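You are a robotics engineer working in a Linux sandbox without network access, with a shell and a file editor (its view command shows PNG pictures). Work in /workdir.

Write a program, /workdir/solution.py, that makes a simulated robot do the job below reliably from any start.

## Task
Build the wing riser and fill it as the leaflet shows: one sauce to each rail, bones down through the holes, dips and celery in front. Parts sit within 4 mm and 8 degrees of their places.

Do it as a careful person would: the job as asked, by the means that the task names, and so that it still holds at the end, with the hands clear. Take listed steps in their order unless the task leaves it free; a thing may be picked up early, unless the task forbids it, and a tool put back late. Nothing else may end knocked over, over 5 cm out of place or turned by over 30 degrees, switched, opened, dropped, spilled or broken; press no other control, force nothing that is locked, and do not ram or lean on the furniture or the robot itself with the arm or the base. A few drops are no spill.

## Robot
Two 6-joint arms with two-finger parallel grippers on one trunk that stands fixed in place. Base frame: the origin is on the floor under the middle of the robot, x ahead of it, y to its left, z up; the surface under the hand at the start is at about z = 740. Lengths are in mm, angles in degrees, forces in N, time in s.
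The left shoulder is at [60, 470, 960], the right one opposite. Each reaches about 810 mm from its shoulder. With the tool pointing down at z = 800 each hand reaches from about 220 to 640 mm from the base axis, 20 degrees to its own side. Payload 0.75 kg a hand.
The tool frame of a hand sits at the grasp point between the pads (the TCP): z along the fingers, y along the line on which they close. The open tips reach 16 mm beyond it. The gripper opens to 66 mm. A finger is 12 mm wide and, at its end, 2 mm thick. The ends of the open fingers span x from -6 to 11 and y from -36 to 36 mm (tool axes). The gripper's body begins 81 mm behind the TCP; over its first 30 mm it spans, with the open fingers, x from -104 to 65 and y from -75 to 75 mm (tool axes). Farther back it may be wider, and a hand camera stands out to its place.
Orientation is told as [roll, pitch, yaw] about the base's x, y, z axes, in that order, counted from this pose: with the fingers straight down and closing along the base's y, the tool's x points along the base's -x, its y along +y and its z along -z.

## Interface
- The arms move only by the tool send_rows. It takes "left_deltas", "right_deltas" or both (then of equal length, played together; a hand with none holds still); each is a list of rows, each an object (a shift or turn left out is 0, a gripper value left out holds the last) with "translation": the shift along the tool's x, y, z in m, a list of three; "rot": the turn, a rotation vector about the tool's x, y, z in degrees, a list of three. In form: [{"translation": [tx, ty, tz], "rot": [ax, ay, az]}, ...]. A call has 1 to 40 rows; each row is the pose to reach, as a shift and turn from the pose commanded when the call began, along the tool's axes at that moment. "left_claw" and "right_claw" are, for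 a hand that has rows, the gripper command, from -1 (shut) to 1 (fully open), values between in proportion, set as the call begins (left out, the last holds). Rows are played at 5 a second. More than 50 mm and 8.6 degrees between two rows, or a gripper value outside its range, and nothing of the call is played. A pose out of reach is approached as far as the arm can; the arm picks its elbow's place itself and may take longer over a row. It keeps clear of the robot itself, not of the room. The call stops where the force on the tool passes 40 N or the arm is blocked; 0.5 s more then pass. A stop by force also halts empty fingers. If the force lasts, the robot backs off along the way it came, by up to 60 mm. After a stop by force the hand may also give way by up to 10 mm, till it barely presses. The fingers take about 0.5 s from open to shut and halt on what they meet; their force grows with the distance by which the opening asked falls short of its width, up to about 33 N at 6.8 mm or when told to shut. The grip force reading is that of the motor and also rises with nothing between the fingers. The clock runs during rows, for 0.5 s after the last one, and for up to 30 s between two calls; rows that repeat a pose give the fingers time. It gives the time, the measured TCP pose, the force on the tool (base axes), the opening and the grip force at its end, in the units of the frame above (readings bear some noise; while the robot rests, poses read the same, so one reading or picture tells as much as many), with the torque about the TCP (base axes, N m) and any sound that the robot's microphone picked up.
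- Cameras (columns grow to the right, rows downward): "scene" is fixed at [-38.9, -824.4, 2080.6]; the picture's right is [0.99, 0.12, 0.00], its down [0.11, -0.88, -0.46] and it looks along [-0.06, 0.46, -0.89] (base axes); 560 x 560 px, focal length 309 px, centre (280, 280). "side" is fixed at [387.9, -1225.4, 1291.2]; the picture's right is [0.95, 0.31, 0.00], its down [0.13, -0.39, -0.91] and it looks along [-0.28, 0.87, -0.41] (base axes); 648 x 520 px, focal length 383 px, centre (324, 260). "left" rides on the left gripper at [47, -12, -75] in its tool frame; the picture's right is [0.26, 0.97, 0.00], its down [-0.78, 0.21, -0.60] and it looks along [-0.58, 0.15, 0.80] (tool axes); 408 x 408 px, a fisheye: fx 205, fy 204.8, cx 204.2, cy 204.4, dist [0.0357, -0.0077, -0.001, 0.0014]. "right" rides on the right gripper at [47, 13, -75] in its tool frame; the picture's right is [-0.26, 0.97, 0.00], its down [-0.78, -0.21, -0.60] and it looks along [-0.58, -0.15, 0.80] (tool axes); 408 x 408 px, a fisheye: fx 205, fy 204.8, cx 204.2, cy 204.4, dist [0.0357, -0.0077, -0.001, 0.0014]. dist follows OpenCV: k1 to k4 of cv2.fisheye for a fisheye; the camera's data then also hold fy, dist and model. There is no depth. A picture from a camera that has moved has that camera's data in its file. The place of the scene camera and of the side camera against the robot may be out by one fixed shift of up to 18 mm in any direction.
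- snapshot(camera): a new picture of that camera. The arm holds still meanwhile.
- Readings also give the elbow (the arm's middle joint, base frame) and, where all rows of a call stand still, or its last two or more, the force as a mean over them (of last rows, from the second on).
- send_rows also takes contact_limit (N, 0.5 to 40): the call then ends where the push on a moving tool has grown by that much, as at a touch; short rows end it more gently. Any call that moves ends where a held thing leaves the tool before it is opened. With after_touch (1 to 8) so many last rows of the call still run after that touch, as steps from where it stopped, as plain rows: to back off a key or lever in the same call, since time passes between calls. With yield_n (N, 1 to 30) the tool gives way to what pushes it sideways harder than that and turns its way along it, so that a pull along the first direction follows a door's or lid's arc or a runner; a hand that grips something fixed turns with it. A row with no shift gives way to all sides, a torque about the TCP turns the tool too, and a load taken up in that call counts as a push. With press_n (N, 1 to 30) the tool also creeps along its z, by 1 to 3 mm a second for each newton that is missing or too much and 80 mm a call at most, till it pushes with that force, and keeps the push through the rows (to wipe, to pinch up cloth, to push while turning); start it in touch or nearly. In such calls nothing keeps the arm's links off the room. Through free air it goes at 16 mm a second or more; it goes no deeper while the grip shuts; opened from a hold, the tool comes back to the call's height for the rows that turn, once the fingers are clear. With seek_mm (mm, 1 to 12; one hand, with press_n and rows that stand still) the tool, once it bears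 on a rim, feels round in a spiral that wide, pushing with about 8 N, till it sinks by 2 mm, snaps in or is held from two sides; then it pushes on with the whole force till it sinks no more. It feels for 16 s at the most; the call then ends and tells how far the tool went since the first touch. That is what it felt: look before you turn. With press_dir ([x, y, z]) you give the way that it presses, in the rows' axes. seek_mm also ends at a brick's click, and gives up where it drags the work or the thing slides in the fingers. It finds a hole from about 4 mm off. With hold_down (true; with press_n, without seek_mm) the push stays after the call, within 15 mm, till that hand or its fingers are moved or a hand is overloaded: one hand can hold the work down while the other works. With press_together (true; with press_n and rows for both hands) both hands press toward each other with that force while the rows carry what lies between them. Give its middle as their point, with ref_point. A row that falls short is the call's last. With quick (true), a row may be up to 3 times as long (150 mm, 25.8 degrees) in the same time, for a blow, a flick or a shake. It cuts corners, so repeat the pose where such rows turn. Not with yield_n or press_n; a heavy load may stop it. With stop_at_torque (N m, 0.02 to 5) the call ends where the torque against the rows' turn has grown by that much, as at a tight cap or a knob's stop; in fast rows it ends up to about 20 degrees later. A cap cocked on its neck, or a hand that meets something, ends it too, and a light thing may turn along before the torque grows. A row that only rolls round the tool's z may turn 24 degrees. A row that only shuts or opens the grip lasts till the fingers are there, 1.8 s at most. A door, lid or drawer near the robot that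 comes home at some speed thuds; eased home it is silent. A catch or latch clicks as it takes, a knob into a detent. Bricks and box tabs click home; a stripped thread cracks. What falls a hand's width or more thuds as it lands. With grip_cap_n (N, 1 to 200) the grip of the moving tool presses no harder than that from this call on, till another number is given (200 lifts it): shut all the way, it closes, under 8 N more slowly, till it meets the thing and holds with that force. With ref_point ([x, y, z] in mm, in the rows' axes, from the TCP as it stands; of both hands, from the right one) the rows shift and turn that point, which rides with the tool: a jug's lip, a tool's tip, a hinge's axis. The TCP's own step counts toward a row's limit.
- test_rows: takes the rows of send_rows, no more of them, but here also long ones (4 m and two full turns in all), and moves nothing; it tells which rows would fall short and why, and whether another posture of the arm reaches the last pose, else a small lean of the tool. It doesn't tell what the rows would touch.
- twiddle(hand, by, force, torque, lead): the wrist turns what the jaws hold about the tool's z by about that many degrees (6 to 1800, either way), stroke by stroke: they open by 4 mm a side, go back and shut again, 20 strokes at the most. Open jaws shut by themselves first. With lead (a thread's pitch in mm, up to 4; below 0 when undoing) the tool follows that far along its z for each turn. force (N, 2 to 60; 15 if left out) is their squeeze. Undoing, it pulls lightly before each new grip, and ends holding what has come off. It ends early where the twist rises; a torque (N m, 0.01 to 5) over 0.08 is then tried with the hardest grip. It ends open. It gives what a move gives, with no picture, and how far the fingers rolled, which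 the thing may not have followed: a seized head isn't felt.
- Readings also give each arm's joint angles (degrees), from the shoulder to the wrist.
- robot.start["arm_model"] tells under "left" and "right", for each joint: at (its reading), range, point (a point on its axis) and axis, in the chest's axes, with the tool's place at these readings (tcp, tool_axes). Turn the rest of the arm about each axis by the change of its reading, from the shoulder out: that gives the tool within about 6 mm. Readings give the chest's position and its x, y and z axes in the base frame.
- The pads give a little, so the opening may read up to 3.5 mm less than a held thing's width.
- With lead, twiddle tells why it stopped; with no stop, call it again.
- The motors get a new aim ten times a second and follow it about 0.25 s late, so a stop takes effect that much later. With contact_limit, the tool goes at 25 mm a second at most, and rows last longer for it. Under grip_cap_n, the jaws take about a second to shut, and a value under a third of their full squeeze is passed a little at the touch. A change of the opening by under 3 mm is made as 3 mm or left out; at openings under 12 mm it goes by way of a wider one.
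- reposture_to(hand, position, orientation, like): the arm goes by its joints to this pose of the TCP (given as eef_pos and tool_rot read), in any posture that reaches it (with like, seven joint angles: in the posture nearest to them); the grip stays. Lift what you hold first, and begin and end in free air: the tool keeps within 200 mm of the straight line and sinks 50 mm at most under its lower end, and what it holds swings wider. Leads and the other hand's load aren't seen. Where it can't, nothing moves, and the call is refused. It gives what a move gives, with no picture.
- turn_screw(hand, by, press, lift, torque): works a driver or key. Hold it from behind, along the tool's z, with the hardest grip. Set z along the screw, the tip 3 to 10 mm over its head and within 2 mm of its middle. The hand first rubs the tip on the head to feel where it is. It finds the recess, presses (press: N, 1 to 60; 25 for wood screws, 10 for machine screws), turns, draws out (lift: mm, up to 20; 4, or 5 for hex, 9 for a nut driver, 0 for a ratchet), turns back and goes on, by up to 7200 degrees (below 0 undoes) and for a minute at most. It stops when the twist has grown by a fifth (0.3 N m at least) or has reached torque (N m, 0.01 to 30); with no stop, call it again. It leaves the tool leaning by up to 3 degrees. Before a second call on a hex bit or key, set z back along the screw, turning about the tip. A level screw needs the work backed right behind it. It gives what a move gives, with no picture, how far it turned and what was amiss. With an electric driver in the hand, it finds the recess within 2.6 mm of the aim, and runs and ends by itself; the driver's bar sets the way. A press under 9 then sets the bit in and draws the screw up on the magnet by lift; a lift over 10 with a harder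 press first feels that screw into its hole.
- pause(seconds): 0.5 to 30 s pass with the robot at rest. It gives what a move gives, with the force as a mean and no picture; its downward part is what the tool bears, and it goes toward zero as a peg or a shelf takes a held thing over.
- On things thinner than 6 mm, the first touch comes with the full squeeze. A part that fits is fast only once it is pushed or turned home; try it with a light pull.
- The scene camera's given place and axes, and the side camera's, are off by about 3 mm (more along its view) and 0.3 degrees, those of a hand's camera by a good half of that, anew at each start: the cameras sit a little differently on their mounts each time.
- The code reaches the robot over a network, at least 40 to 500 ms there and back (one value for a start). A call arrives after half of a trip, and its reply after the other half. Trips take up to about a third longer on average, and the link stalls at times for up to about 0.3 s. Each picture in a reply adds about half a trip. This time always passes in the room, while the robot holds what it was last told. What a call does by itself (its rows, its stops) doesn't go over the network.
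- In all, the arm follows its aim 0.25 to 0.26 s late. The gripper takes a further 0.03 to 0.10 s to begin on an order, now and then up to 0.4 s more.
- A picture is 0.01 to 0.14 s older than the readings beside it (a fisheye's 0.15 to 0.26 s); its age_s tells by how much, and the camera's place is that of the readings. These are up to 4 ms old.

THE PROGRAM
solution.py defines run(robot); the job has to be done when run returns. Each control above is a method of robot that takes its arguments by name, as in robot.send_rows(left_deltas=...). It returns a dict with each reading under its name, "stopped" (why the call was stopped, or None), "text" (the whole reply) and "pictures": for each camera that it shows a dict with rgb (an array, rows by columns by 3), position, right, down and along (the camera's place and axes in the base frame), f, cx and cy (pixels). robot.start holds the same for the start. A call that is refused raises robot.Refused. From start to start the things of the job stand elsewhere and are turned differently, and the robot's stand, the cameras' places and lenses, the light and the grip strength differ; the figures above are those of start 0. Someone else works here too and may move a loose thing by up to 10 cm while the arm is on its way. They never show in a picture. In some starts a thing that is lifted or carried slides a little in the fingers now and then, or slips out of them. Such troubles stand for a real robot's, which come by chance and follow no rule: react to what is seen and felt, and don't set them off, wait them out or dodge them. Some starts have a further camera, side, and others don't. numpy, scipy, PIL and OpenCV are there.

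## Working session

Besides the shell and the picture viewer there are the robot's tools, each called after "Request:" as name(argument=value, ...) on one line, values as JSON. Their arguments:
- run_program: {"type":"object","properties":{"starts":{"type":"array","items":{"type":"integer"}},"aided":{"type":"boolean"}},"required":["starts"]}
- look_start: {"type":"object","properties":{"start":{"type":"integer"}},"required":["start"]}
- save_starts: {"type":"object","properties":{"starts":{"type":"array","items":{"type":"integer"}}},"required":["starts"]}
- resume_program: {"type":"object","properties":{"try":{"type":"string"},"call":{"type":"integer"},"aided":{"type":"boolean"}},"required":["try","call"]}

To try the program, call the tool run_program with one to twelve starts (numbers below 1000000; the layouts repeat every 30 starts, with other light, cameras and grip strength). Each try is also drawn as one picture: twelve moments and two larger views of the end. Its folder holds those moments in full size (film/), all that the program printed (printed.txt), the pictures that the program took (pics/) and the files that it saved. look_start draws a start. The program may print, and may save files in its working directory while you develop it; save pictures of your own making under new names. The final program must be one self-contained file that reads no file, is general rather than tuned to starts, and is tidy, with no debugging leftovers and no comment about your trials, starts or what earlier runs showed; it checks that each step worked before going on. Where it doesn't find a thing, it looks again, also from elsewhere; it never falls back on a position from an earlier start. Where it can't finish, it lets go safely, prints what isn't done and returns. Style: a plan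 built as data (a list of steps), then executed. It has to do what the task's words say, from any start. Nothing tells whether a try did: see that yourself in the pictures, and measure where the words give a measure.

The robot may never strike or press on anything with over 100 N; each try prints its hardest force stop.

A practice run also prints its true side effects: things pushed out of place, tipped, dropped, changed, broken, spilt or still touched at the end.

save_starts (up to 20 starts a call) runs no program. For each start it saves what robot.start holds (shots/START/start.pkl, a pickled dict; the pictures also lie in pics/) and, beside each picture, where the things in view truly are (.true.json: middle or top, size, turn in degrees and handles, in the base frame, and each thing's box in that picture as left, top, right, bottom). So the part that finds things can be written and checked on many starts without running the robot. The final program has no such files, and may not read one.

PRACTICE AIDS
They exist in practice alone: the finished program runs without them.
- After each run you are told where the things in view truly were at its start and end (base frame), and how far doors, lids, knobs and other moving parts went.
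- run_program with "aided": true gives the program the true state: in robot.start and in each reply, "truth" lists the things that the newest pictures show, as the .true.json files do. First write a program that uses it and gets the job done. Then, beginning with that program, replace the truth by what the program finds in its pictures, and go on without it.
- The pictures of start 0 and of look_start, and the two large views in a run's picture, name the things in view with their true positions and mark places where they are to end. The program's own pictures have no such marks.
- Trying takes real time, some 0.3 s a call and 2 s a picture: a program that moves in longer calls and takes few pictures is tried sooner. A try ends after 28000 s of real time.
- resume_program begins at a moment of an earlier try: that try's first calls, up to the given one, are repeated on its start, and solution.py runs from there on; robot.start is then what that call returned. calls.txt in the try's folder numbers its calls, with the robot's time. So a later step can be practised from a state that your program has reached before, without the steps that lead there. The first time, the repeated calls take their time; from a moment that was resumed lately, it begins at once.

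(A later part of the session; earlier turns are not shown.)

```bash
cd /workdir; cat src/f_planner* src/g_rig*
```

```text
# ---------------------------------------------------------------- reach and clearance

BACK_OFF = 45.0
REST = np.array([0, -5, 95, 0, 70, 0.0])
MEETING_PLACES = np.array([(x, y, z) for x in (380, 440) for y in (0, -70, 70) for z in (930, 1000)], float)


def pressure(value, easy, limit, slack=0.0):
    """0 up to the easy value, rising to 1 at the limit, infinite beyond it and its slack."""
    share = (value - easy) / (limit - easy)
    return np.where(share <= 1 + slack, np.maximum(share, 0) ** 2, np.inf)


def strain(world, hand, tools, slack=0.0):
    """How hard the arm finds these tool poses."""
    true = solve(hand, inverse(world.stand(hand)) @ tools)
    q = true - world.errors[hand][OFFSET]
    least = np.minimum(q, true)
    return sum(pressure(*bound, slack) for bound in [
        (q[..., 1], 60, 68.5), (least[..., 2], 45, 25), (q[..., 2], 140, 160), (least[..., 4], 28, 10), (q[..., 4], 105, 120),
        (np.abs(q[..., 3]), 120, 165), (np.abs(q[..., 5]), 140, 165)])


class Scene:
    """What a hand has to keep clear of: bodies, the counter with its trays, and the leaflet behind them."""

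    def __init__(self, bodies, back=np.inf, floor=TRAY):
        self.bodies = [(shape, inverse(where), apply(where, shape.middle)) for shape, where in bodies]
        self.back, self.floor = back, floor

    def clearance(self, points, enough=20.0):
        least = min(enough, points[:, 2].min() - self.floor, (self.back + 0.2 * (points[:, 2] - TABLE) - points[:, 0]).min())
        low, high = points.min(0), points.max(0)
        for shape, back, middle in self.bodies:
            if np.linalg.norm(middle - np.clip(middle, low, high)) < shape.radius + least:
                local = apply(back, points)
                room = max(least, 0)
                near = local[((local > shape.low - room) & (local < shape.high + room)).all(1)]
                if len(near):
                    least = min(least, shape.distance(near).min())
        return least

    def crowding(self, tools, opening, slack):
        """The cost of having the hand at all of these poses; its body needs more room than its fingers."""
        points = hand_points(opening)
        body = points[:, 2] < -35
        fingers = pressure(self.clearance(np.vstack([apply(tool, points[~body]) for tool in tools]), 5), 5, 0.5, 3 * slack)
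        if np.isinf(fingers):
            return np.inf
        return fingers + 2 * pressure(self.clearance(np.vstack([apply(tool, points[body]) for tool in tools]), 14), 14, 4, slack)


def backed(tool, by=BACK_OFF):
    return tool @ pose(-Z * by)


class Site:
    """The ways for a hand to hold a part at one pose, and to rise from there with it.

    Reach is judged for all ways at once, clearance only for those that come into question.
    A grip that the hand has already is given some slack.
    """

    def __init__(self, world, hand, thing, where, rise, scene, tilts=(), held=False):
        self.hand, self.kind, self.rise, self.slack = hand, thing.kind, rise, 0.2 * held
        self.grips = [Grip(inverse(thing.local), thing.width, 0)] if held else KINDS[thing.kind].grips
        leaning = [(turned(turn, tilt, thing.shape.middle), np.linalg.norm(tilt) / np.abs(tilts).max() if np.any(tilt) else 0)
                   for turn in symmetries(thing.kind) for tilt in (0 * Z, *tilts)]
        self.turns, extra = map(np.array, zip(*leaning))
        self.tools = where @ self.turns[:, None] @ np.array([grip.pose for grip in self.grips])
        self.costs = np.maximum.reduce([strain(world, hand, tools, self.slack) for tools in
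                                        (self.tools, pose(Z * rise) @ self.tools, backed(self.tools))]) + 2 * extra[:, None]
        self.costs[(self.tools[..., 2, :3] @ BODY_OUTLINE.T).min(-1) + self.tools[..., 2, 3] < scene.floor + 2] = np.inf
        self.checked = np.zeros(self.costs.shape, bool)
        self.scene, self.own = scene, Scene([(thing.shape, np.eye(4))], floor=-np.inf)

    def settle(self, g):
        """Check the most promising way for grip g; tells whether it had been checked already."""
        turn = self.costs[:, g].argmin()
        if self.checked[turn, g]:
            return True
        self.checked[turn, g] = True
        tool, grip = self.tools[turn, g], self.grips[g]
        opening, steps = opening_for(self.kind, grip.width), (0, BACK_OFF / 2, BACK_OFF)
        if not self.slack and self.own.clearance(np.vstack([apply(backed(grip.pose, by), hand_points(opening)) for by in steps]), 5) < 0.5:
            self.costs[:, g] = np.inf
        else:
            self.costs[turn, g] += (self.scene.crowding([backed(tool, by) for by in steps] + [shifted(tool, Z * self.rise)], opening, self.slack)
                                    + pressure(self.scene.clearance(apply(tool, hand_points(grip.width)), 3), 3, 0.5, 4 * self.slack))
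        return False

    def cost(self, g):
        while np.isfinite(self.costs[:, g].min()) and not self.settle(g):
            pass
        return self.costs[:, g].min() + self.grips[g].cost

    def turn(self, g):
        """The turn of the part, of those that leave it the same, that suits grip g best."""
        return self.turns[self.costs[:, g].argmin()]

    def grip(self, g):
        return self.grips[g]._replace(pose=self.turn(g) @ self.grips[g].pose)

    def totals(self):
        return self.costs.min(0) + [grip.cost / 2 for grip in self.grips]


class Hold(Site):
    """The one way in which a hand has a part already."""

    def __init__(self, thing):
        self.hand, self.grips, self.turns = thing.parent, [Grip(inverse(thing.local), thing.width, 0)], np.eye(4)[None]
        self.costs, self.checked = np.zeros((1, 1)), np.ones((1, 1), bool)


def choose_grip(*sites):
    """The cost and the index of the best grip that serves all these sites."""
    while True:
        totals = sum(site.totals() for site in sites)
        g = totals.argmin()
        if np.isinf(totals[g]) or all(site.settle(g) for site in sites):
            return totals[g], g


# ---------------------------------------------------------------- passing a part from hand to hand

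def meeting(world, thing, tools, scene):
    """The cost and the part's pose at which both hands, given in the part's frame, meet most easily."""
    left, right = tools["left"], tools["right"]
    across, middle = unit(right[:3, 2] - left[:3, 2]), (left[:3, 3] + right[:3, 3]) / 2
    level = frame(across, [0.3, 0.5, 0.8])[:3, [0, 2, 1]].T * [[1], [1], [-1]]
    turns = [rot(Z * yaw) @ rot(Y * pitch) @ level for yaw in (0, -20, 20) for pitch in range(0, 360, 15)]
    poses = np.array([pose(place - turn @ middle, turn) for place in MEETING_PLACES for turn in turns])
    costs = sum(np.maximum(strain(world, hand, poses @ tool), strain(world, hand, poses @ backed(tool)))
                + 0.2 * (poses @ tool)[:, 2, 2] for hand, tool in tools.items()) + (poses[:, 2, 3] - TABLE) / 1000
    for k in np.argsort(costs)[:12]:
        points = [apply(poses[k] @ t, hand_points(OPEN)) for tool in tools.values() for t in (tool, backed(tool))]
        if np.isfinite(costs[k]) and scene.clearance(np.vstack(points + [apply(poses[k], thing.shape.cloud)]), 25) >= 25:
            return costs[k], poses[k]
    return np.inf, None


def mutual_crowding(kind, first, first_width, second, second_width):
    """The cost of two hands coming to and leaving their grips on the same part."""
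    first_open, second_open = opening_for(kind, first_width), opening_for(kind, second_width)
    between = inverse(first) @ second
    points = np.vstack([apply(backed(between, by), hand_points(second_open)) for by in (0, 15, 30)]
                       + [apply(pose(Z * by) @ between, hand_points(second_open)) for by in (15, 30)])
    return float(pressure(hand_shape(round(first_open)).distance(points).min(), 14, 5))


def bodies_meet(between):
    """A quick look at which of these poses of one hand, in the other's frame, bring their bodies too near."""
    points = BODY_OUTLINE @ between[:, :3, :3].transpose(0, 2, 1) + between[:, None, :3, 3]
    return np.any([((points > np.array(low) - 4) & (points < np.array(high) + 4)).all(2).any(1) for low, high in HAND_BOXES], 0)


def choose_handover(world, thing, source, target, scene):
    """The cost, the index of the giver's grip, the taker's grip, and where the part changes hands."""
    turns = symmetries(thing.kind)[::3 if KINDS[thing.kind].turns > 2 else 1]
    giving, taking = (np.array([grip.pose for grip in site.grips]) for site in (source, target))
    taking = turns[:, None] @ taking
    facing = np.einsum("gi,khi->gkh", giving[:, :3, 2], taking[..., :3, 2])
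    apart = np.linalg.norm(giving[:, None, None, :3, 3] - taking[..., :3, 3], axis=-1)
    own = [site.totals() + [grip.cost / 2 for grip in site.grips] for site in (source, target)]
    pairs = 0.5 * pressure(facing, -0.7, 0.2) + 2 * pressure(apart, 55, 0)
    hopes = own[0][:, None, None] + own[1] + pairs
    best = np.inf, 0, None, None
    for batch in np.array_split(np.argsort(hopes.ravel())[:min(np.isfinite(hopes).sum(), 40000)], 200):
        batch = np.array(np.unravel_index(batch, hopes.shape))
        for g, k, h in batch.T[~bodies_meet(np.linalg.inv(giving[batch[0]]) @ taking[batch[1], batch[2]])]:
            if hopes[g, k, h] > best[0] - 0.4:
                return best
            cost = pairs[g, k, h] + source.cost(g)
            cost += target.cost(h) if cost < best[0] else np.inf
            if cost < best[0]:
                cost += mutual_crowding(thing.kind, giving[g], source.grips[g].width, taking[k, h], target.grips[h].width)
            if cost < best[0]:
                extra, where = meeting(world, thing, {source.hand: giving[g], target.hand: taking[k, h]}, scene)
                if cost + max(extra, 0) < best[0]:
                    best = cost + max(extra, 0), g, target.grips[h]._replace(pose=taking[k, h]), where
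    return best


# ---------------------------------------------------------------- routes

def route_clearance(world, hand, route, scene):
    """By how much a route through these joint readings lacks the clearance that it should have."""
    load, points = world.held(hand), hand_points(world.widths[hand])
    if load:
        points = np.vstack([points, apply(load.local, load.shape.cloud)])
    line = [route[0]]
    for q in route[1:]:
        line += list(np.linspace(line[-1], q, int(np.abs(q - line[-1]) @ LEVERS / 30) + 2)[1:])
    tools = [world.tool(hand, q) for q in line]

    def room(k):
        return scene.clearance(np.vstack([apply(tools[k], points), apply(world.forearm(hand, line[k]), FOREARM_SHAPE.cloud)]), 20)

    wanted = np.minimum.reduce([np.full(len(line), 20.0)] + [
        room(k) - 2 + 0.12 * np.array([np.linalg.norm(tool[:3, 3] - tools[k][:3, 3]) for tool in tools]) for k in (0, -1)])
    lack = 0.0
    for k in range(1, len(line) - 1):
        lack = max(lack, wanted[k] - room(k))
        if lack > 12:
            break
    return lack


def joint_routes(start, goal):
    up = np.array([0, -1.0, 0, 0, 0, 0])
    yield [start, goal]
    for a, b in [(4, 4), (0, 8), (8, 0), (8, 8), (14, 14), (4, 22), (22, 4), (22, 22), (32, 32)]:
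        yield [start, start + a * up, goal + b * up, goal]
    for a in (0, 8, 20):
        yield [start, start + a * up, np.r_[goal[:3], start[3:]] + a * up, goal + a * up, goal]
        yield [start, start + a * up, np.r_[start[:3], goal[3:]] + a * up, goal + a * up, goal]
        yield [start, start + a * up, *[np.r_[q[0], REST[1:3], q[3:]] for q in (start, goal)], goal + a * up, goal]
    for aside in np.random.default_rng(0).standard_normal((60, 2, 6)) * [12, 10, 12, 8, 8, 8] + [-6, -14, 6, 0, 0, 0]:
        yield [start, *np.clip([start, goal] + aside, COMMAND_LOW + 5, COMMAND_HIGH - 5), goal]


def level_routes(world, hand, start, goal):
    """Routes along which the tool turns about the vertical alone, as far as its two ends do."""
    ends = [backed(world.tool(hand, q), HAND) for q in (start, goal)]
    for rise, inward in itertools.product((15, 40, 70, 110, 150), (0, 70, 140)):
        stations = [ends[0], *[shifted(end, Z * rise) for end in ends], ends[1]]
        stations.insert(2, shifted(blend(stations[1], stations[2], 0.5), -X * inward))
        wrists = [blend(a, b, share) for a, b in zip(stations, stations[1:]) for share in (0.25, 0.5, 0.75, 1)]
        route = np.array([start] + [world.readings_for(hand, backed(wrist, -HAND)) for wrist in wrists])
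        if np.all((route > COMMAND_LOW) & (route < COMMAND_HIGH)) and np.abs(np.diff(route, axis=0)).max() < 45:
            yield list(route)


def clear_routes(world, hand, goal, scene):
    """Routes to these joint readings that are clear, and then those that are nearly so."""
    load, start, nearly = world.held(hand), world.joints[hand], []
    for route in level_routes(world, hand, start, goal) if load and load.kind == "cup" else joint_routes(start, goal):
        lack = route_clearance(world, hand, route, scene)
        if lack <= 0:
            yield route[1:]
        elif lack < 8:
            nearly.append((lack, route[1:]))
    yield from (route for _, route in sorted(nearly, key=lambda entry: entry[0]))


# ---------------------------------------------------------------- driving the arms

COMMAND_LOW = np.array([-174, -100, 15, -174, 4, -174.0])
COMMAND_HIGH = np.array([174, 69.5, 170, 174, 125, 174.0])
SERVO_SAG = np.array([1.2, 0.5, 0.55, 0.4])
SERVO_FRICTION = np.array([0.22, 0.75, 0.45, 0.2, 0.15, 0.3])
LEVERS = np.array([12, 12, 8, 3.5, 3.5, 1])


class Trouble(Exception):
    """A step has not worked out."""


def read_tool(reply, hand):
    turn = Rotation.from_euler("xyz", reply[hand + "_tool_rot"], degrees=True).as_matrix()
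    return pose(reply[hand + "_eef_pos"], turn @ FINGERS_DOWN)


def read_camera(data):
    u, _, v = np.linalg.svd(np.c_[data["right"], data["down"], data["along"]])
    return pose(data["position"], u @ v)


def subdivide(hand, start, goals, pace):
    """Joint angles from the start through the goals, so that the tool goes `pace` mm a row at most."""
    rows = [start]
    for goal in goals:
        for count in itertools.count(1):
            line = np.linspace(rows[-1], goal, count + 1)
            tools = [forward(hand, q)[0] for q in line]
            steps = np.array([twist_of(inverse(a) @ b) for a, b in zip(tools, tools[1:])])
            if (np.linalg.norm(steps[:, :3], axis=1).max() < 7.5 and np.linalg.norm(steps[:, 3:], axis=1).max() < pace
                    and np.abs(line[1] - line[0]).max() < 9):
                break
        rows += list(line[1:])
    return rows[1:]


class Rig:
    """Sends joint paths to the robot, making up for sag and friction, and feeds its readings to the filter."""

    def __init__(self, robot):
        self.robot, self.reply = robot, robot.start
        pictures = robot.start["pictures"]
        self.world = World({hand: inverse(read_tool(self.reply, hand)) @ read_camera(pictures[hand]) for hand in SIDE},
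                           {hand: solve(hand, read_tool(self.reply, hand)) for hand in SIDE})
        self.greys = {hand: grey_point(pictures[hand]["rgb"]) for hand in SIDE}
        self.command, self.way = {}, {hand: np.zeros(6) for hand in SIDE}
        self.bias = {hand: np.zeros((2, 6)) for hand in SIDE}
        for hand in SIDE:
            self.anchor(hand)

    def note(self, reply):
        self.reply = reply
        for hand in SIDE:
            q = solve(hand, read_tool(reply, hand))
            if np.isnan(q).any() or np.abs(q - np.delete(reply[hand + "_joint angles"], 2)).max() > 3:
                q = np.delete(reply[hand + "_joint angles"], 2)
            if np.abs(q - self.world.joints[hand]).max() > 0:
                self.world.moved(hand, q)
            self.world.widths[hand] = reply[hand + "_gripper_width"]

    def lag(self, hand, q, way):
        """How far the joints come to rest from their command after turning this way."""
        learnt = np.where(way > 0, self.bias[hand][1], self.bias[hand][0])
        return World.bending(hand, q) @ SERVO_SAG - way * SERVO_FRICTION + learnt

    def anchor(self, hand):
        """Give the arm a command that is known, and that leaves it where it is."""
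        q = self.world.joints[hand]
        self.way[hand] = np.zeros(6)
        self.command[hand] = np.clip(q - self.lag(hand, q, self.way[hand]), COMMAND_LOW, COMMAND_HIGH)
        tool = forward(hand, self.command[hand])[0]
        turn = Rotation.from_matrix(tool[:3, :3] @ FINGERS_DOWN).as_euler("xyz", degrees=True)
        try:
            self.note(self.robot.reposture_to(hand=hand, position=tool[:3, 3].tolist(), orientation=turn.tolist(),
                                              like=np.insert(self.command[hand], 2, 0).tolist()))
        except self.robot.Refused:
            pass

    def deltas(self, hand, commands):
        back = inverse(forward(hand, self.command[hand])[0])
        twists = [twist_of(back @ forward(hand, q)[0]) for q in commands]
        return {hand + "_deltas": [{"translation": (t[3:] / 1000).tolist(), "rot": t[:3].tolist()} for t in twists]}

    def can_follow(self, hand, goals):
        rows = subdivide(hand, self.command[hand], np.clip(goals, COMMAND_LOW, COMMAND_HIGH), 42)
        return "short" not in self.robot.test_rows(**self.deltas(hand, rows[::-(len(rows) // 40 + 1)][::-1]))["text"]

    def send(self, hand, commands, **options):
        for first in range(0, len(commands), 40):
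            rows = commands[first:first + 40]
            try:
                self.note(self.robot.send_rows(**self.deltas(hand, rows), **options))
            except self.robot.Refused as refusal:
                raise Trouble(f"the {hand} arm refuses: {refusal}")
            self.command[hand] = rows[-1]
            why = self.reply["stopped"] or "short" in self.reply["text"] and "it fell short"
            if why:
                self.anchor(hand)
                raise Trouble(f"the {hand} arm was stopped: {why}")

    def follow(self, hand, goals, pace=40.0, free=True):
        """Go through these joint readings; moves through free air also teach the lag."""
        start = last = self.world.joints[hand]
        way, lag, commands = self.way[hand], start - self.command[hand], []
        for goal in goals:
            turning = np.abs(goal - last) * LEVERS > 0.25
            new_way = np.where(turning, np.sign(goal - last), way)
            usual = self.lag(hand, goal, new_way)
            onward = (new_way == way) & (np.abs(goal - last) < 1)
            lag = np.where(turning, np.where(onward, (lag + usual) / 2, usual), lag)
            if np.abs(new_way - way).max() > 0 and np.abs(goal - last) @ LEVERS > 25:
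                commands.append(last + (goal - last) * 0.02 - self.lag(hand, last, new_way))
            commands.append(goal - lag)
            way, last = new_way, goal
        rows = subdivide(hand, self.command[hand], np.clip(commands, COMMAND_LOW, COMMAND_HIGH), pace)
        self.send(hand, rows + rows[-1:])
        self.way[hand], q = way, self.world.joints[hand]
        if free:
            miss = (q - self.command[hand] - self.lag(hand, q, way)) * (np.abs(last - start) > 0.15)
            self.bias[hand][(way > 0).astype(int), np.arange(6)] += 0.25 * np.clip(miss, -1, 1)

    def set_fingers(self, hand, opening, squeeze=200):
        claw = float(np.clip(2 * opening / OPEN - 1, -1, 1))
        self.send(hand, [self.command[hand]] * 2, **{hand + "_claw": claw}, grip_cap_n=squeeze)
        for _ in range(4):
            before = self.world.widths[hand]
            if abs(before - opening) < 1.5 and opening > 0:
                break
            self.send(hand, [self.command[hand]] * 2)
            if abs(self.world.widths[hand] - before) < 0.4:
                break

    def picture(self, hand):
        data = self.robot.snapshot(camera=hand)["pictures"][hand]
        return Picture(data, self.greys[hand], self.world.mount(hand), self.world.widths[hand])
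```

```bash
cd /workdir; cat src/h_cell* src/i_worker*
```

```text
# ---------------------------------------------------------------- moving and looking

class Cell(Rig):
    """Moves the hands clear of everything, and looks at things."""

    def __init__(self, robot):
        super().__init__(robot)
        self.back, self.floor = 660.0, TRAY

    def scene(self, hand, without=()):
        return Scene(self.world.bodies(hand, [self.world.held(hand), *without]) + self.world.fixtures(), self.back, self.floor)

    def things_scene(self, without=()):
        return Scene([(t.shape, self.world.where(t)) for t in self.world.things if t not in without] + self.world.fixtures(),
                     self.back)

    def readings_for(self, hand, tool):
        q = self.world.readings_for(hand, tool)
        if np.isnan(q).any():
            raise Trouble(f"the {hand} hand can't reach {np.round(tool[:3, 3])}")
        return q

    def try_travel(self, hand, goal):
        """Go to a tool pose or to joint readings, if there is a clear route that the robot can take."""
        goal = self.readings_for(hand, goal) if goal.ndim == 2 else goal
        for route in itertools.islice(clear_routes(self.world, hand, goal, self.scene(hand)), 12):
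            if self.can_follow(hand, route):
                self.follow(hand, route, pace=28 if self.world.held(hand) else 42)
                return True
        return False

    def travel(self, hand, goal):
        """Go there; an empty hand that is in the way makes room."""
        other = OTHER[hand]
        if not (self.try_travel(hand, goal)
                or not self.world.held(other) and self.try_travel(other, REST) and self.try_travel(hand, goal)):
            raise Trouble(f"no clear way for the {hand} hand")

    def rest(self, hand):
        if np.abs(self.world.joints[hand] - REST).max() > 6:
            self.travel(hand, REST)

    def come_clear(self, hand):
        """Leave whatever the hand is near: upward with its load, or else backward with wider fingers."""
        world, tool, load = self.world, self.world.tool(hand), self.world.held(hand)
        points = apply(world.where(load), load.shape.cloud) if load else apply(tool, hand_points(world.widths[hand]))
        if self.scene(hand).clearance(points, 15) < 15:
            if not load:
                self.set_fingers(hand, min(world.widths[hand] + 10, OPEN))
            self.glide(hand, shifted(tool, Z * (KINDS[load.kind].entry + 10)) if load else backed(tool), free=False)

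    def glide(self, hand, *tools, pace=16.0, free=True):
        """Go in straight lines through these tool poses."""
        line = [self.world.tool(hand)]
        for tool in tools:
            start, count = line[-1], int(np.linalg.norm(tool[:3, 3] - line[-1][:3, 3]) / 16) + 1
            line += [blend(start, tool, (k + 1) / count) for k in range(count)]
        self.follow(hand, [self.readings_for(hand, tool) for tool in line[1:]], pace, free)

    def settle(self, hand, tool, within, tries=4, up_and_down=2.0):
        """Correct the hand till it is near enough to the pose."""
        for _ in range(tries):
            now = self.world.tool(hand)
            off = now[:3, 3] - tool[:3, 3]
            if np.hypot(*off[:2]) < within and abs(off[2]) < up_and_down and np.abs(twist_of(inverse(tool) @ now)[:3]).max() < 0.4 + within / 2:
                return
            self.glide(hand, tool, pace=24)

    def look(self, hand, *wanted, picture=None):
        """Match what is near the camera to a picture; gives those of the wanted things that fit."""
        world, picture = self.world, picture or self.picture(hand)
        back = inverse(world.camera(hand))
        ranges = {thing: apply(back @ world.where(thing), thing.shape.middle) for thing in world.things}
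        near = [thing for thing, at in ranges.items() if thing not in wanted and at[2] > 0
                and np.linalg.norm(at) < 200 + 1.5 * thing.shape.radius]
        near.sort(key=lambda thing: np.linalg.norm(ranges[thing]) / thing.shape.radius)
        seen = [thing for thing in near[:1] + list(wanted) + near[1:6] if world.observe(hand, picture, thing)[1]]
        return [thing for thing in wanted if thing in seen]

    def viewpoints(self, hand, points, distance, liking):
        """Tool poses from which the hand's camera sees the points, the best first; `liking` rates lines of sight."""
        world, target, to_tool = self.world, np.mean(points, 0), inverse(self.world.mount(hand))
        aim = inverse(frame(apply(to_tool, [12, 0, 120]), Y)) @ to_tool
        ways = np.array([-(heading(azimuth) * np.sin(slope * RAD) + Z * np.cos(slope * RAD))
                         for azimuth in range(0, 360, 20) for slope in (12, 28, 42, 55, 66)])
        eyes = np.array([frame(way, np.cross(Z, way), target - far * distance * way) for way in ways for far in (1, 1.3)])
        bodies = world.bodies(hand)
        shaded = np.array([hidden(points, eye[:3, 3], bodies).mean() for eye in eyes])
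        poses = eyes[:, None] @ np.array([pose(turn=Z * roll) @ aim for roll in range(0, 360, 30)])
        costs = strain(world, hand, poses) + np.nan_to_num(np.abs(solve(hand, poses) - world.joints[hand]).max(-1)) / 150
        costs += (4 * shaded - liking(eyes[:, :3, 2]) + np.arange(len(eyes)) % 2 * 0.7)[:, None]
        scene, outline = self.scene(hand), hand_points(world.widths[hand])
        for k in np.argsort(costs.ravel())[:300]:
            tool = poses.reshape(-1, 4, 4)[k]
            if np.isfinite(costs.flat[k]) and scene.clearance(apply(tool, outline), 40) >= 40:
                yield tool

    def go_and_see(self, hand, points, distance, liking):
        """Bring the hand's camera to where it sees the points; tells whether there is such a place."""
        tools = itertools.islice(self.viewpoints(hand, np.atleast_2d(points), distance, liking), 6)
        return any(self.try_travel(hand, tool) for tool in tools)


# ---------------------------------------------------------------- taking and putting down

# How far a part may move unseen: in the fingers (about and along the tool's axes), then when pushed or let go.
GRIPPED = (0.7, 2.5, 0.7, 1.5, 0.4, 1.5)
CARRIED = (0.2, 1.0, 0.2, 0.5, 0.1, 0.5)
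SLID = (2, 8, 2, 5, 0.5, 5)
NUDGED = (0.02, 0.02, 0.25, 0.8, 0.8, 0.02)
LET_GO = (1.5, 1.5, 1.0, 1.0, 1.0, 1.0)

# Where a part is to go: a function that gives its pose, and the things that carry it there.
Place = namedtuple("Place", "seat carriers")


class Lost(Trouble):
    """A part is not where it was thought to be."""

    def __init__(self, thing):
        super().__init__(f"the {thing} is not where it was")
        self.thing = thing


def in_tool_axes(local, sigmas):
    change = adjoint(inverse(local))
    return change @ spread_of(*sigmas) @ change.T


def miss(thing, where, seat):
    """How far a part is from its seat: sideways, upward, and in degrees."""
    off = where[:3, 3] - seat[:3, 3]
    if KINDS[thing.kind].turns > 2:
        return np.hypot(*off[:2]), off[2], angle(where[:3, 2], seat[:3, 2])
    turns = [np.linalg.norm(rotvec((inverse(seat @ turn) @ where)[:3, :3])) for turn in symmetries(thing.kind)]
    return np.hypot(*off[:2]), off[2], min(turns)


class Worker(Cell):
    """Takes parts, passes them from hand to hand and puts them down, looking as it goes."""

    def reach_for(self, hand, thing, grip, opening):
        """Bring the open fingers to a grip on a part that lies somewhere or that the other hand holds."""
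        def tool(by):
            return backed(self.world.where(thing) @ grip.pose, by)

        self.set_fingers(hand, opening)
        self.travel(hand, tool(BACK_OFF))
        if not self.look(hand, thing):
            raise Lost(thing)
        self.settle(hand, tool(BACK_OFF), 3.5, up_and_down=5)
        self.glide(hand, tool(20))
        self.look(hand, thing)
        self.glide(hand, tool(0))
        self.look(hand, thing)
        self.settle(hand, tool(0), 1.6, tries=3, up_and_down=1.8)

    def take(self, hand, thing, grip):
        world = self.world
        self.reach_for(hand, thing, grip, opening_for(thing.kind, grip.width))
        self.set_fingers(hand, 0, KINDS[thing.kind].squeeze)
        if not -5 < world.widths[hand] - grip.width < 3.5:
            self.let_go(hand, thing.kind, grip.width)
            raise Lost(thing)
        if thing.origin is None:
            thing.origin = world.where(thing)
        local = inverse(world.tool(hand)) @ world.where(thing)
        pads = local @ grip.pose
        local = shifted(turned(local, np.cross(pads[:3, 1], Y) / RAD, pads[:3, 3]), -Y * pads[1, 3])
        world.put(thing, hand, local, in_tool_axes(local, GRIPPED))
        thing.width = grip.width

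    def let_go(self, hand, kind, width):
        self.set_fingers(hand, opening_for(kind, width))
        self.glide(hand, backed(self.world.tool(hand)), free=False)

    def check_hold(self, hand, *beside):
        """See how the part sits in the fingers, where it may have slid; gives what was seen."""
        world, thing, picture = self.world, self.world.held(hand), self.picture(hand)
        firm, slid = (in_tool_axes(thing.local, sigmas) for sigmas in (CARRIED, SLID))
        fits = [world.compare(hand, picture, thing, spread)[0] for spread in (firm, slid)]
        world.loosen(thing, slid if fits[1].edges > fits[0].edges + 0.1 else firm)
        seen = self.look(hand, thing, *beside, picture=picture)
        if thing not in seen and world.widths[hand] < max(thing.width - 5, 0.5):
            raise Lost(thing)
        return seen

    def pick_up(self, hand, thing, grip):
        lift = lift_of(thing)
        self.rest(OTHER[hand])
        self.take(hand, thing, grip)
        self.glide(hand, shifted(self.world.tool(hand), Z * lift), free=False)
        self.check_hold(hand)

    def hand_over(self, giver, thing, grip, meeting_pose):
        width = thing.width
        self.travel(giver, meeting_pose @ inverse(thing.local))
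        self.check_hold(giver)
        self.take(OTHER[giver], thing, grip)
        self.let_go(giver, thing.kind, width)
        self.rest(giver)
        self.check_hold(OTHER[giver])

    def draw_nearer(self, thing, hooks, distance):
        """Slide a thing toward the robot along its x axis, with the open fingertips hooked into it."""
        world, where = self.world, self.world.where(thing)
        pull = -where[:3, 0] * np.sign(where[0, 0]) * distance
        cost, hand, hook = min(((hook.cost + strain(world, hand, np.array([tool, backed(tool), shifted(tool, pull)])).max(), hand, hook)
                                for hook in hooks for tool in [where @ hook.pose] for hand in SIDE), key=lambda way: way[0])
        around = Scene([(t.shape, world.where(t)) for t in world.things if thing not in (t, t.parent)], floor=-np.inf)
        if np.isinf(cost) or pull[0] > -0.8 * distance or around.clearance(apply(shifted(where, pull), thing.shape.cloud), 4) < 4:
            raise Trouble(f"the {thing} can't be drawn nearer")
        self.rest(OTHER[hand])
        self.reach_for(hand, thing, hook, hook.width)
        before = world.tool(hand)
        self.glide(hand, shifted(before, pull), pace=8, free=False)
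        thing.local = shifted(thing.local, (world.tool(hand) - before)[:3, 3] * [1, 1, 0] - 4 * unit(pull))
        world.loosen(thing, spread_of(0.02, 0.02, 3, 4, 3, 0.1))
        self.glide(hand, shifted(world.tool(hand), -3 * unit(pull)), backed(world.tool(hand)), free=False)
        if not self.look(hand, thing):
            raise Lost(thing)

    def put_down(self, hand, thing, place, turn):
        """Line the held part up over its seat, lower it, and let go once it is seen to be in."""
        world, kind, carriers = self.world, KINDS[thing.kind], place.carriers

        def tool(height):
            return shifted(place.seat() @ turn, Z * height) @ inverse(thing.local)

        def look():
            seen = self.check_hold(hand, *carriers)
            return seen + (self.look(OTHER[hand], thing, *carriers) if watched else [])

        self.travel(hand, tool(kind.entry + 14))
        own = unit(place.seat()[:3, 3] - world.camera(hand)[:3, 3])
        watched = carriers and kind.watch and self.go_and_see(OTHER[hand], apply(place.seat(), kind.watch), 190,
                                                              lambda ways: -3 * (ways @ own) ** 2)
        for _ in range(4):
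            seen = look()
            self.glide(hand, tool(kind.entry + 5))
            if carriers and not set(carriers) & set(seen + look()):
                raise Lost(carriers[0])
            self.glide(hand, tool(kind.entry))
            self.settle(hand, tool(kind.entry - 1), kind.play, tries=5)
            for height in np.linspace(kind.entry, kind.drop - 2, 4)[1:]:
                self.glide(hand, tool(height), pace=8, free=False)
            world.moved(hand, world.joints[hand], shaken=True)
            world.loosen(self.board, spread_of(*NUDGED))
            look()
            sideways, height, tilt = miss(thing, world.where(thing), place.seat() @ turn)
            if height < kind.drop + 2.2 and sideways < 3 and tilt < 5:
                break
            self.glide(hand, shifted(world.tool(hand), Z * (kind.entry + 12 - height)), free=False)
        else:
            raise Trouble(f"the {thing} doesn't go into its place")
        self.set_fingers(hand, opening_for(thing.kind, thing.width))
        if kind.drop:
            world.put(thing, None, place.seat() @ min(symmetries(thing.kind), key=lambda other: np.abs(other - turn)[:3, :3].sum()),
                      spread_of(4, 2, 2, 1.5, 1.5, 1))
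        world.attach(thing, self.board if carriers else None)
        world.loosen(thing, spread_of(*LET_GO))
        self.glide(hand, backed(world.tool(hand)), free=False)
        seen = [self.look(eye, thing, *carriers) for eye in [hand] + [OTHER[hand]] * bool(watched)]
        self.rest(OTHER[hand])
        if not any(thing in things for things in seen):
            raise Lost(thing)
```

```bash
cd /workdir; cat src/j_finder*
```

```text
# ---------------------------------------------------------------- finding the parts

# How each kind lies at the start, and how closely: tilts and turn, then shifts.
LYING = {
    "board": (pose(Z * (TABLE + BOARD_THICKNESS)), (0.03, 0.03, 6, 25, 25, 0.2)),
    "pan": (pose(Z * TRAY), (0.3, 0.3, 2.5, 4, 4, 1)),
    "side": (pose(Z * TRAY), (0.7, 0.7, 3, 5, 5, 1)),
    "rail": (pose(Z * (TRAY + 8)), (0.3, 0.3, 2, 4, 4, 1)),
    "lollipop": (pose(Z * (TRAY + MEAT_RADIUS), Y * 85), (0.1, 2, 6, 4, 4, 1)),
    "cup": (pose(Z * TRAY), (0.2, 0.2, 0.1, 4, 4, 1)),
    "celery": (pose(Z * TRAY), (2, 0.5, 6, 4, 4, 1)),
}
PARTS = ([("pan", None)] + [("rail", None)] * 3 + [("side", None)] * 2 + [("cup", colour) for colour in ("red", "green", "pale")]
         + [("lollipop", colour) for colour in ("yellow", "brown", "red")] * 3 + [("celery", None)] * 2)
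AROUND = np.array([0 * X, 11 * X, -11 * X, 11 * Y, -11 * Y])
TALLEST = 125.0
BETWEEN_VIEWS = spread_of(0.8, 0.8, 0.8, 2.5, 2.5, 2.5)
View = namedtuple("View", "hand joints picture camera top")


@functools.lru_cache(None)
def shape_of(kind, colour=None):
    return board_shape() if kind == "board" else KINDS[kind].shape(*[colour] * bool(colour))


def lying_spread(kind):
    change = adjoint(pose(turn=LYING[kind][0][:3, :3].T))
    return change @ spread_of(*LYING[kind][1]) @ change.T


class TopView:
    """A picture's cues, thrown onto the plane of the trays."""
    STEP, HALF = 1.5, 330

    def __init__(self, picture, camera, middle):
        self.eye, self.corner = camera[:3, 3], middle[:2] - self.HALF
        line = np.arange(0, 2 * self.HALF, self.STEP)
        grid = np.dstack([*np.meshgrid(line + self.corner[0], line + self.corner[1]), np.full((len(line),) * 2, TRAY)])
        pixels = picture.project(apply(inverse(camera), grid))
        clear = lookup(picture.clear, pixels) > 0.99
        clear[[0, -1]] = clear[:, [0, -1]] = False
        self.cues = np.where(clear, [cv2.GaussianBlur(lookup(cue, pixels), (0, 0), 0.8) for cue in picture.cues], np.nan)

    def read(self, cue, points, shifts):
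        """The cues at these points under each of these level shifts; NaN where the picture doesn't show them."""
        scale = (self.eye[2] - TRAY) / np.maximum(self.eye[2] - points[:, 2], 20) / self.STEP
        cells = [np.clip(((points[:, k] - self.eye[k] + shifts[:, k, None]) * scale + (self.eye[k] - self.corner[k]) / self.STEP
                          + 0.5).astype(np.int32), 0, self.cues.shape[1] - 1) for k in (1, 0)]
        return self.cues[cue, cells[0], cells[1]]

    def contrast(self, shape, where, shifts, slack):
        """How well the shape's outline parts its colours from the rest, under each of these shifts."""
        index, outward = shape.outline(apply(inverse(where), self.eye))
        scores = []
        for cue in np.unique(shape.cue[index]):
            if CUES[cue] != "any" and (CUES[cue] != "light" or shape.rim.all()):
                own = np.flatnonzero(shape.cue[index] == cue)
                own = own[::len(own) // 36 + 1]
                inner, outer = (self.read(cue, apply(where, shape.points[index[own]] + way * outward[own]), shifts)
                                for way in (-slack, slack))
                step = np.clip(inner - outer, -0.5, 1)
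                scores.append(np.nansum(step, 1) / np.maximum(np.isfinite(step).sum(1), 0.75 * len(own)))
        return np.min(scores, 0) if scores else np.zeros(len(shifts))

    def proposals(self, kind, colour, reach, slack=3.0):
        """Poses at which a part may lie, the likeliest first."""
        shape, lying, found = shape_of(kind, colour), LYING[kind][0], []
        turns = KINDS[kind].turns if kind in ("pan", "rail", "celery", "cup") else 1
        yaws = np.arange(0, 360 / turns, 1.8 * slack / shape.radius / RAD)
        main, heart = np.bincount(shape.cue[shape.cue != CUES.index("any")]).argmax(), apply(lying, shape.heart)
        line = np.arange(-40, 40, 1.3 * slack)
        near = np.dstack(np.meshgrid(line, line)).reshape(-1, 2)
        for tile in itertools.product(np.arange(-reach, reach + 1, 80), repeat=2):
            spot = np.r_[self.corner + self.HALF + tile, 0]
            shifts = near[(self.read(main, spot + heart + AROUND, near) > 0.5).sum(1) >= 2]
            for yaw in yaws if len(shifts) else ():
                where = pose(spot, Z * yaw) @ lying
                scores = self.contrast(shape, where, shifts, slack)
                found += [(scores[k], shifted(where, np.r_[shifts[k], 0])) for k in np.argsort(-scores)[:12] if scores[k] > 0.3]
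        kept = []
        for score, where in sorted(found, key=lambda entry: -entry[0]):
            if all(np.linalg.norm(where[:3, 3] - other[:3, 3]) > 7 * slack or angle(where[:3, 0], other[:3, 0]) > 150 and turns == 1
                   for _, other in kept):
                kept.append((score, where))
        return kept


class Finder(Worker):
    """Finds the board and the parts, and finds again what has gone from its place."""

    def __init__(self, robot):
        super().__init__(robot)
        self.board = self.world.create("board", shape_of("board"))
        self.missing = [self.world.create(kind, shape_of(kind, colour), colour) for kind, colour in PARTS]

    def survey(self, hand, spot, swing, distance=280.0):
        """Take a picture of a spot from above, leaning away from the shoulder and swung round by so much."""
        way = unit(0.55 * heading(bearing(spot - shoulder(hand)) + swing) - Z)
        self.floor = TABLE + TALLEST
        try:
            return self.go_and_see(hand, spot, distance, lambda ways: 6 * ways @ way) and self.picture(hand)
        finally:
            self.floor = TRAY

    def suppose(self, thing, where):
        """Start the thing off at a pose found in a picture."""
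        self.world.put(thing, None, where, lying_spread(thing.kind))

    def spot_board(self, hand, picture, spot):
        """Look for the board's outline, then for the turn at which its grooves and pockets fit."""
        world, fits = self.world, []
        for _, where in TopView(picture, world.camera(hand), spot).proposals("board", None, 160, slack=10)[:1]:
            for quarter in range(4):
                self.suppose(self.board, where @ pose(turn=Z * 90 * quarter))
                fit = world.compare(hand, picture, self.board)[0]
                fits.append((fit.edges * fit.seen, fit.edges, self.board.local))
        fits.sort(key=lambda fit: -fit[0])
        if fits and fits[0][0] > max(150, 1.25 * fits[1][0]) and fits[0][1] > 0.66:
            self.suppose(self.board, fits[0][2])
            world.things.append(self.board)

    def find_board(self, hands, first_spot=(520, 20)):
        """Find the board, and calibrate the arms by looking at it from several sides."""
        world = self.world
        for hand in hands:
            spots, good = itertools.cycle([first_spot, (500, 130), (500, -100), (430, 20), (620, 20)]), 0
            for swing in (0, -70, 70, -30, 30, 0, -90, 90, -50, 50):
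                known = self.board in world.things
                spot = world.where(self.board)[:3, 3] - Y * SIDE[hand] * 30 + 5 * Z if known else np.r_[next(spots), TABLE]
                picture = self.survey(hand, spot, swing, 240 if good else 300)
                if picture and not known:
                    self.spot_board(hand, picture, spot)
                good += bool(picture) and self.board in world.things and world.observe(hand, picture, self.board, edges=0.62)[1]
                if good == 4:
                    break
            self.rest(hand)
            if good < 2:
                raise Trouble(f"the {hand} camera doesn't find the board")
        self.board.views = 3

    def overlaps(self, shape, where):
        cloud = apply(where, shape.cloud)
        return any((other.shape.distance(apply(inverse(self.world.where(other)), cloud)) < 1).mean() > 0.12
                   for other in self.world.things)

    def view(self, hand, picture, spot):
        """Check the known things against a picture, and keep it for the search."""
        world = self.world
        for thing in sorted(world.things, key=lambda thing: -thing.views):
            if np.linalg.norm(world.where(thing)[:3, 3] - world.camera(hand)[:3, 3]) < 420:
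                fit, good = world.observe(hand, picture, thing, edges=0.55, inside=0.65)
                thing.views = min(thing.views + 1, 3) if good else thing.views - (fit.seen > 25)
        return View(hand, world.joints[hand], picture, world.camera(hand), TopView(picture, world.camera(hand), spot))

    def fit(self, view, thing, where, spread):
        back = inverse(view.camera)
        return match(view.picture, thing.shape, back @ where, [(s, back @ at) for s, at in self.world.bodies(view.hand)], spread)

    def support(self, views, thing, where):
        """How many edge samples speak for this pose in all the pictures, less those against; 0 if it doesn't convince."""
        fits = [fit for view in views for fit in [self.fit(view, thing, where, BETWEEN_VIEWS)] if fit.seen > 15]
        seen, edges, inside = np.reshape([(fit.seen, fit.edges, fit.inside) for fit in fits], (-1, 3)).T
        if ((edges > 0.65) & (inside > 0.7)).sum() < 2 or seen @ edges < 0.6 * seen.sum() or seen @ inside < 0.7 * seen.sum():
            return 0
        return seen @ (edges - 0.3 - 2 * (1 - inside))

    def guesses(self, views, thing):
        """Poses at which single pictures show a thing of this kind."""
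        found = []
        for view in views:
            for _, where in view.top.proposals(thing.kind, thing.colour, 160)[:5]:
                fit = NO_MATCH if self.overlaps(thing.shape, where) else self.fit(view, thing, where, lying_spread(thing.kind))
                if fit.seen > 20 and fit.edges > 0.55 and fit.inside > 0.7:
                    found.append(where @ small_pose(fit.twist))
        return found

    def search(self, views):
        """Give up the loose things that the pictures contradict, and look in them for the missing ones."""
        world, new = self.world, []
        for thing in [thing for thing in world.things if thing.views <= 0 and not thing.step and thing is not self.board]:
            self.forget(thing)
        for sort in dict.fromkeys((thing.kind, thing.colour) for thing in self.missing):
            wanted = [thing for thing in self.missing if (thing.kind, thing.colour) == sort]
            guesses = self.guesses(views, wanted[0])
            for thing in wanted:
                guesses = [where for where in guesses if not self.overlaps(thing.shape, where)]
                scores = [self.support(views, thing, where) for where in guesses]
                if max(scores, default=0) <= 0:
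                    break
                self.suppose(thing, guesses[np.argmax(scores)])
                self.missing.remove(thing)
                world.things.append(thing)
                new.append(thing)
        for view in views:
            now = world.joints[view.hand]
            world.moved(view.hand, view.joints)
            for thing in new:
                thing.views += world.observe(view.hand, view.picture, thing, edges=0.6, inside=0.7)[1]
            world.moved(view.hand, now)

    def forget(self, thing):
        self.world.things.remove(thing)
        self.missing.append(thing)
        thing.parent, thing.step, thing.views = None, None, 0

    def look_over(self, hand, spots, swings):
        pictures = ((self.survey(hand, spot, swing), spot) for spot, swing in zip(spots, swings))
        self.search([self.view(hand, picture, spot) for picture, spot in pictures if picture])
        self.rest(hand)

    def find_parts(self, hands):
        """Look over the counter on both sides of the board till every part has been seen twice."""
        world, middle = self.world, self.world.where(self.board)[1, 3]
        grid = [(430, 250), (600, 250), (600, 400), (430, 400), (500, 320)]
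        for swings, spots in [((0, 30, -30, 0, 60), grid), ((-50, -40, 40, 60, -70), grid), ((70, 60, 0, -50, 0), grid),
                              ((0,) * 5, [(430, 90), (620, 110), (680, 320), (600, 540), (430, 540)])]:
            for hand in hands:
                self.look_over(hand, [np.array([x, middle - SIDE[hand] * y, TRAY + 10]) for x, y in spots], swings)
                if not self.missing and all(thing.views > 1 for thing in world.things if not thing.step):
                    return

    def find_again(self, thing):
        """Search about the place from which a part or the board has gone, then the whole counter."""
        world, spot = self.world, np.r_[self.world.where(thing)[:2, 3], TRAY + 10]
        if thing.parent in SIDE:
            self.forget(thing)
        hands = sorted((hand for hand in SIDE if not world.held(hand)), key=lambda hand: np.linalg.norm(shoulder(hand) - spot))
        for hand in hands:
            self.rest(hand)
        if thing is self.board or thing.step:
            world.things.remove(self.board)
            self.find_board(hands[:1], spot[:2])
            return
        for other in world.things:
            if np.linalg.norm(world.where(other)[:3, 3] - spot) < 200:
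                other.views = 1
        for swings in [(0, -50, 50, 25), (-25, 80, -80, 0)]:
            self.look_over(hands[0], [spot + 40 * heading(90 * k + swings[0]) for k in range(4)], swings)
            if not self.missing:
                return
        self.find_parts(hands)
```

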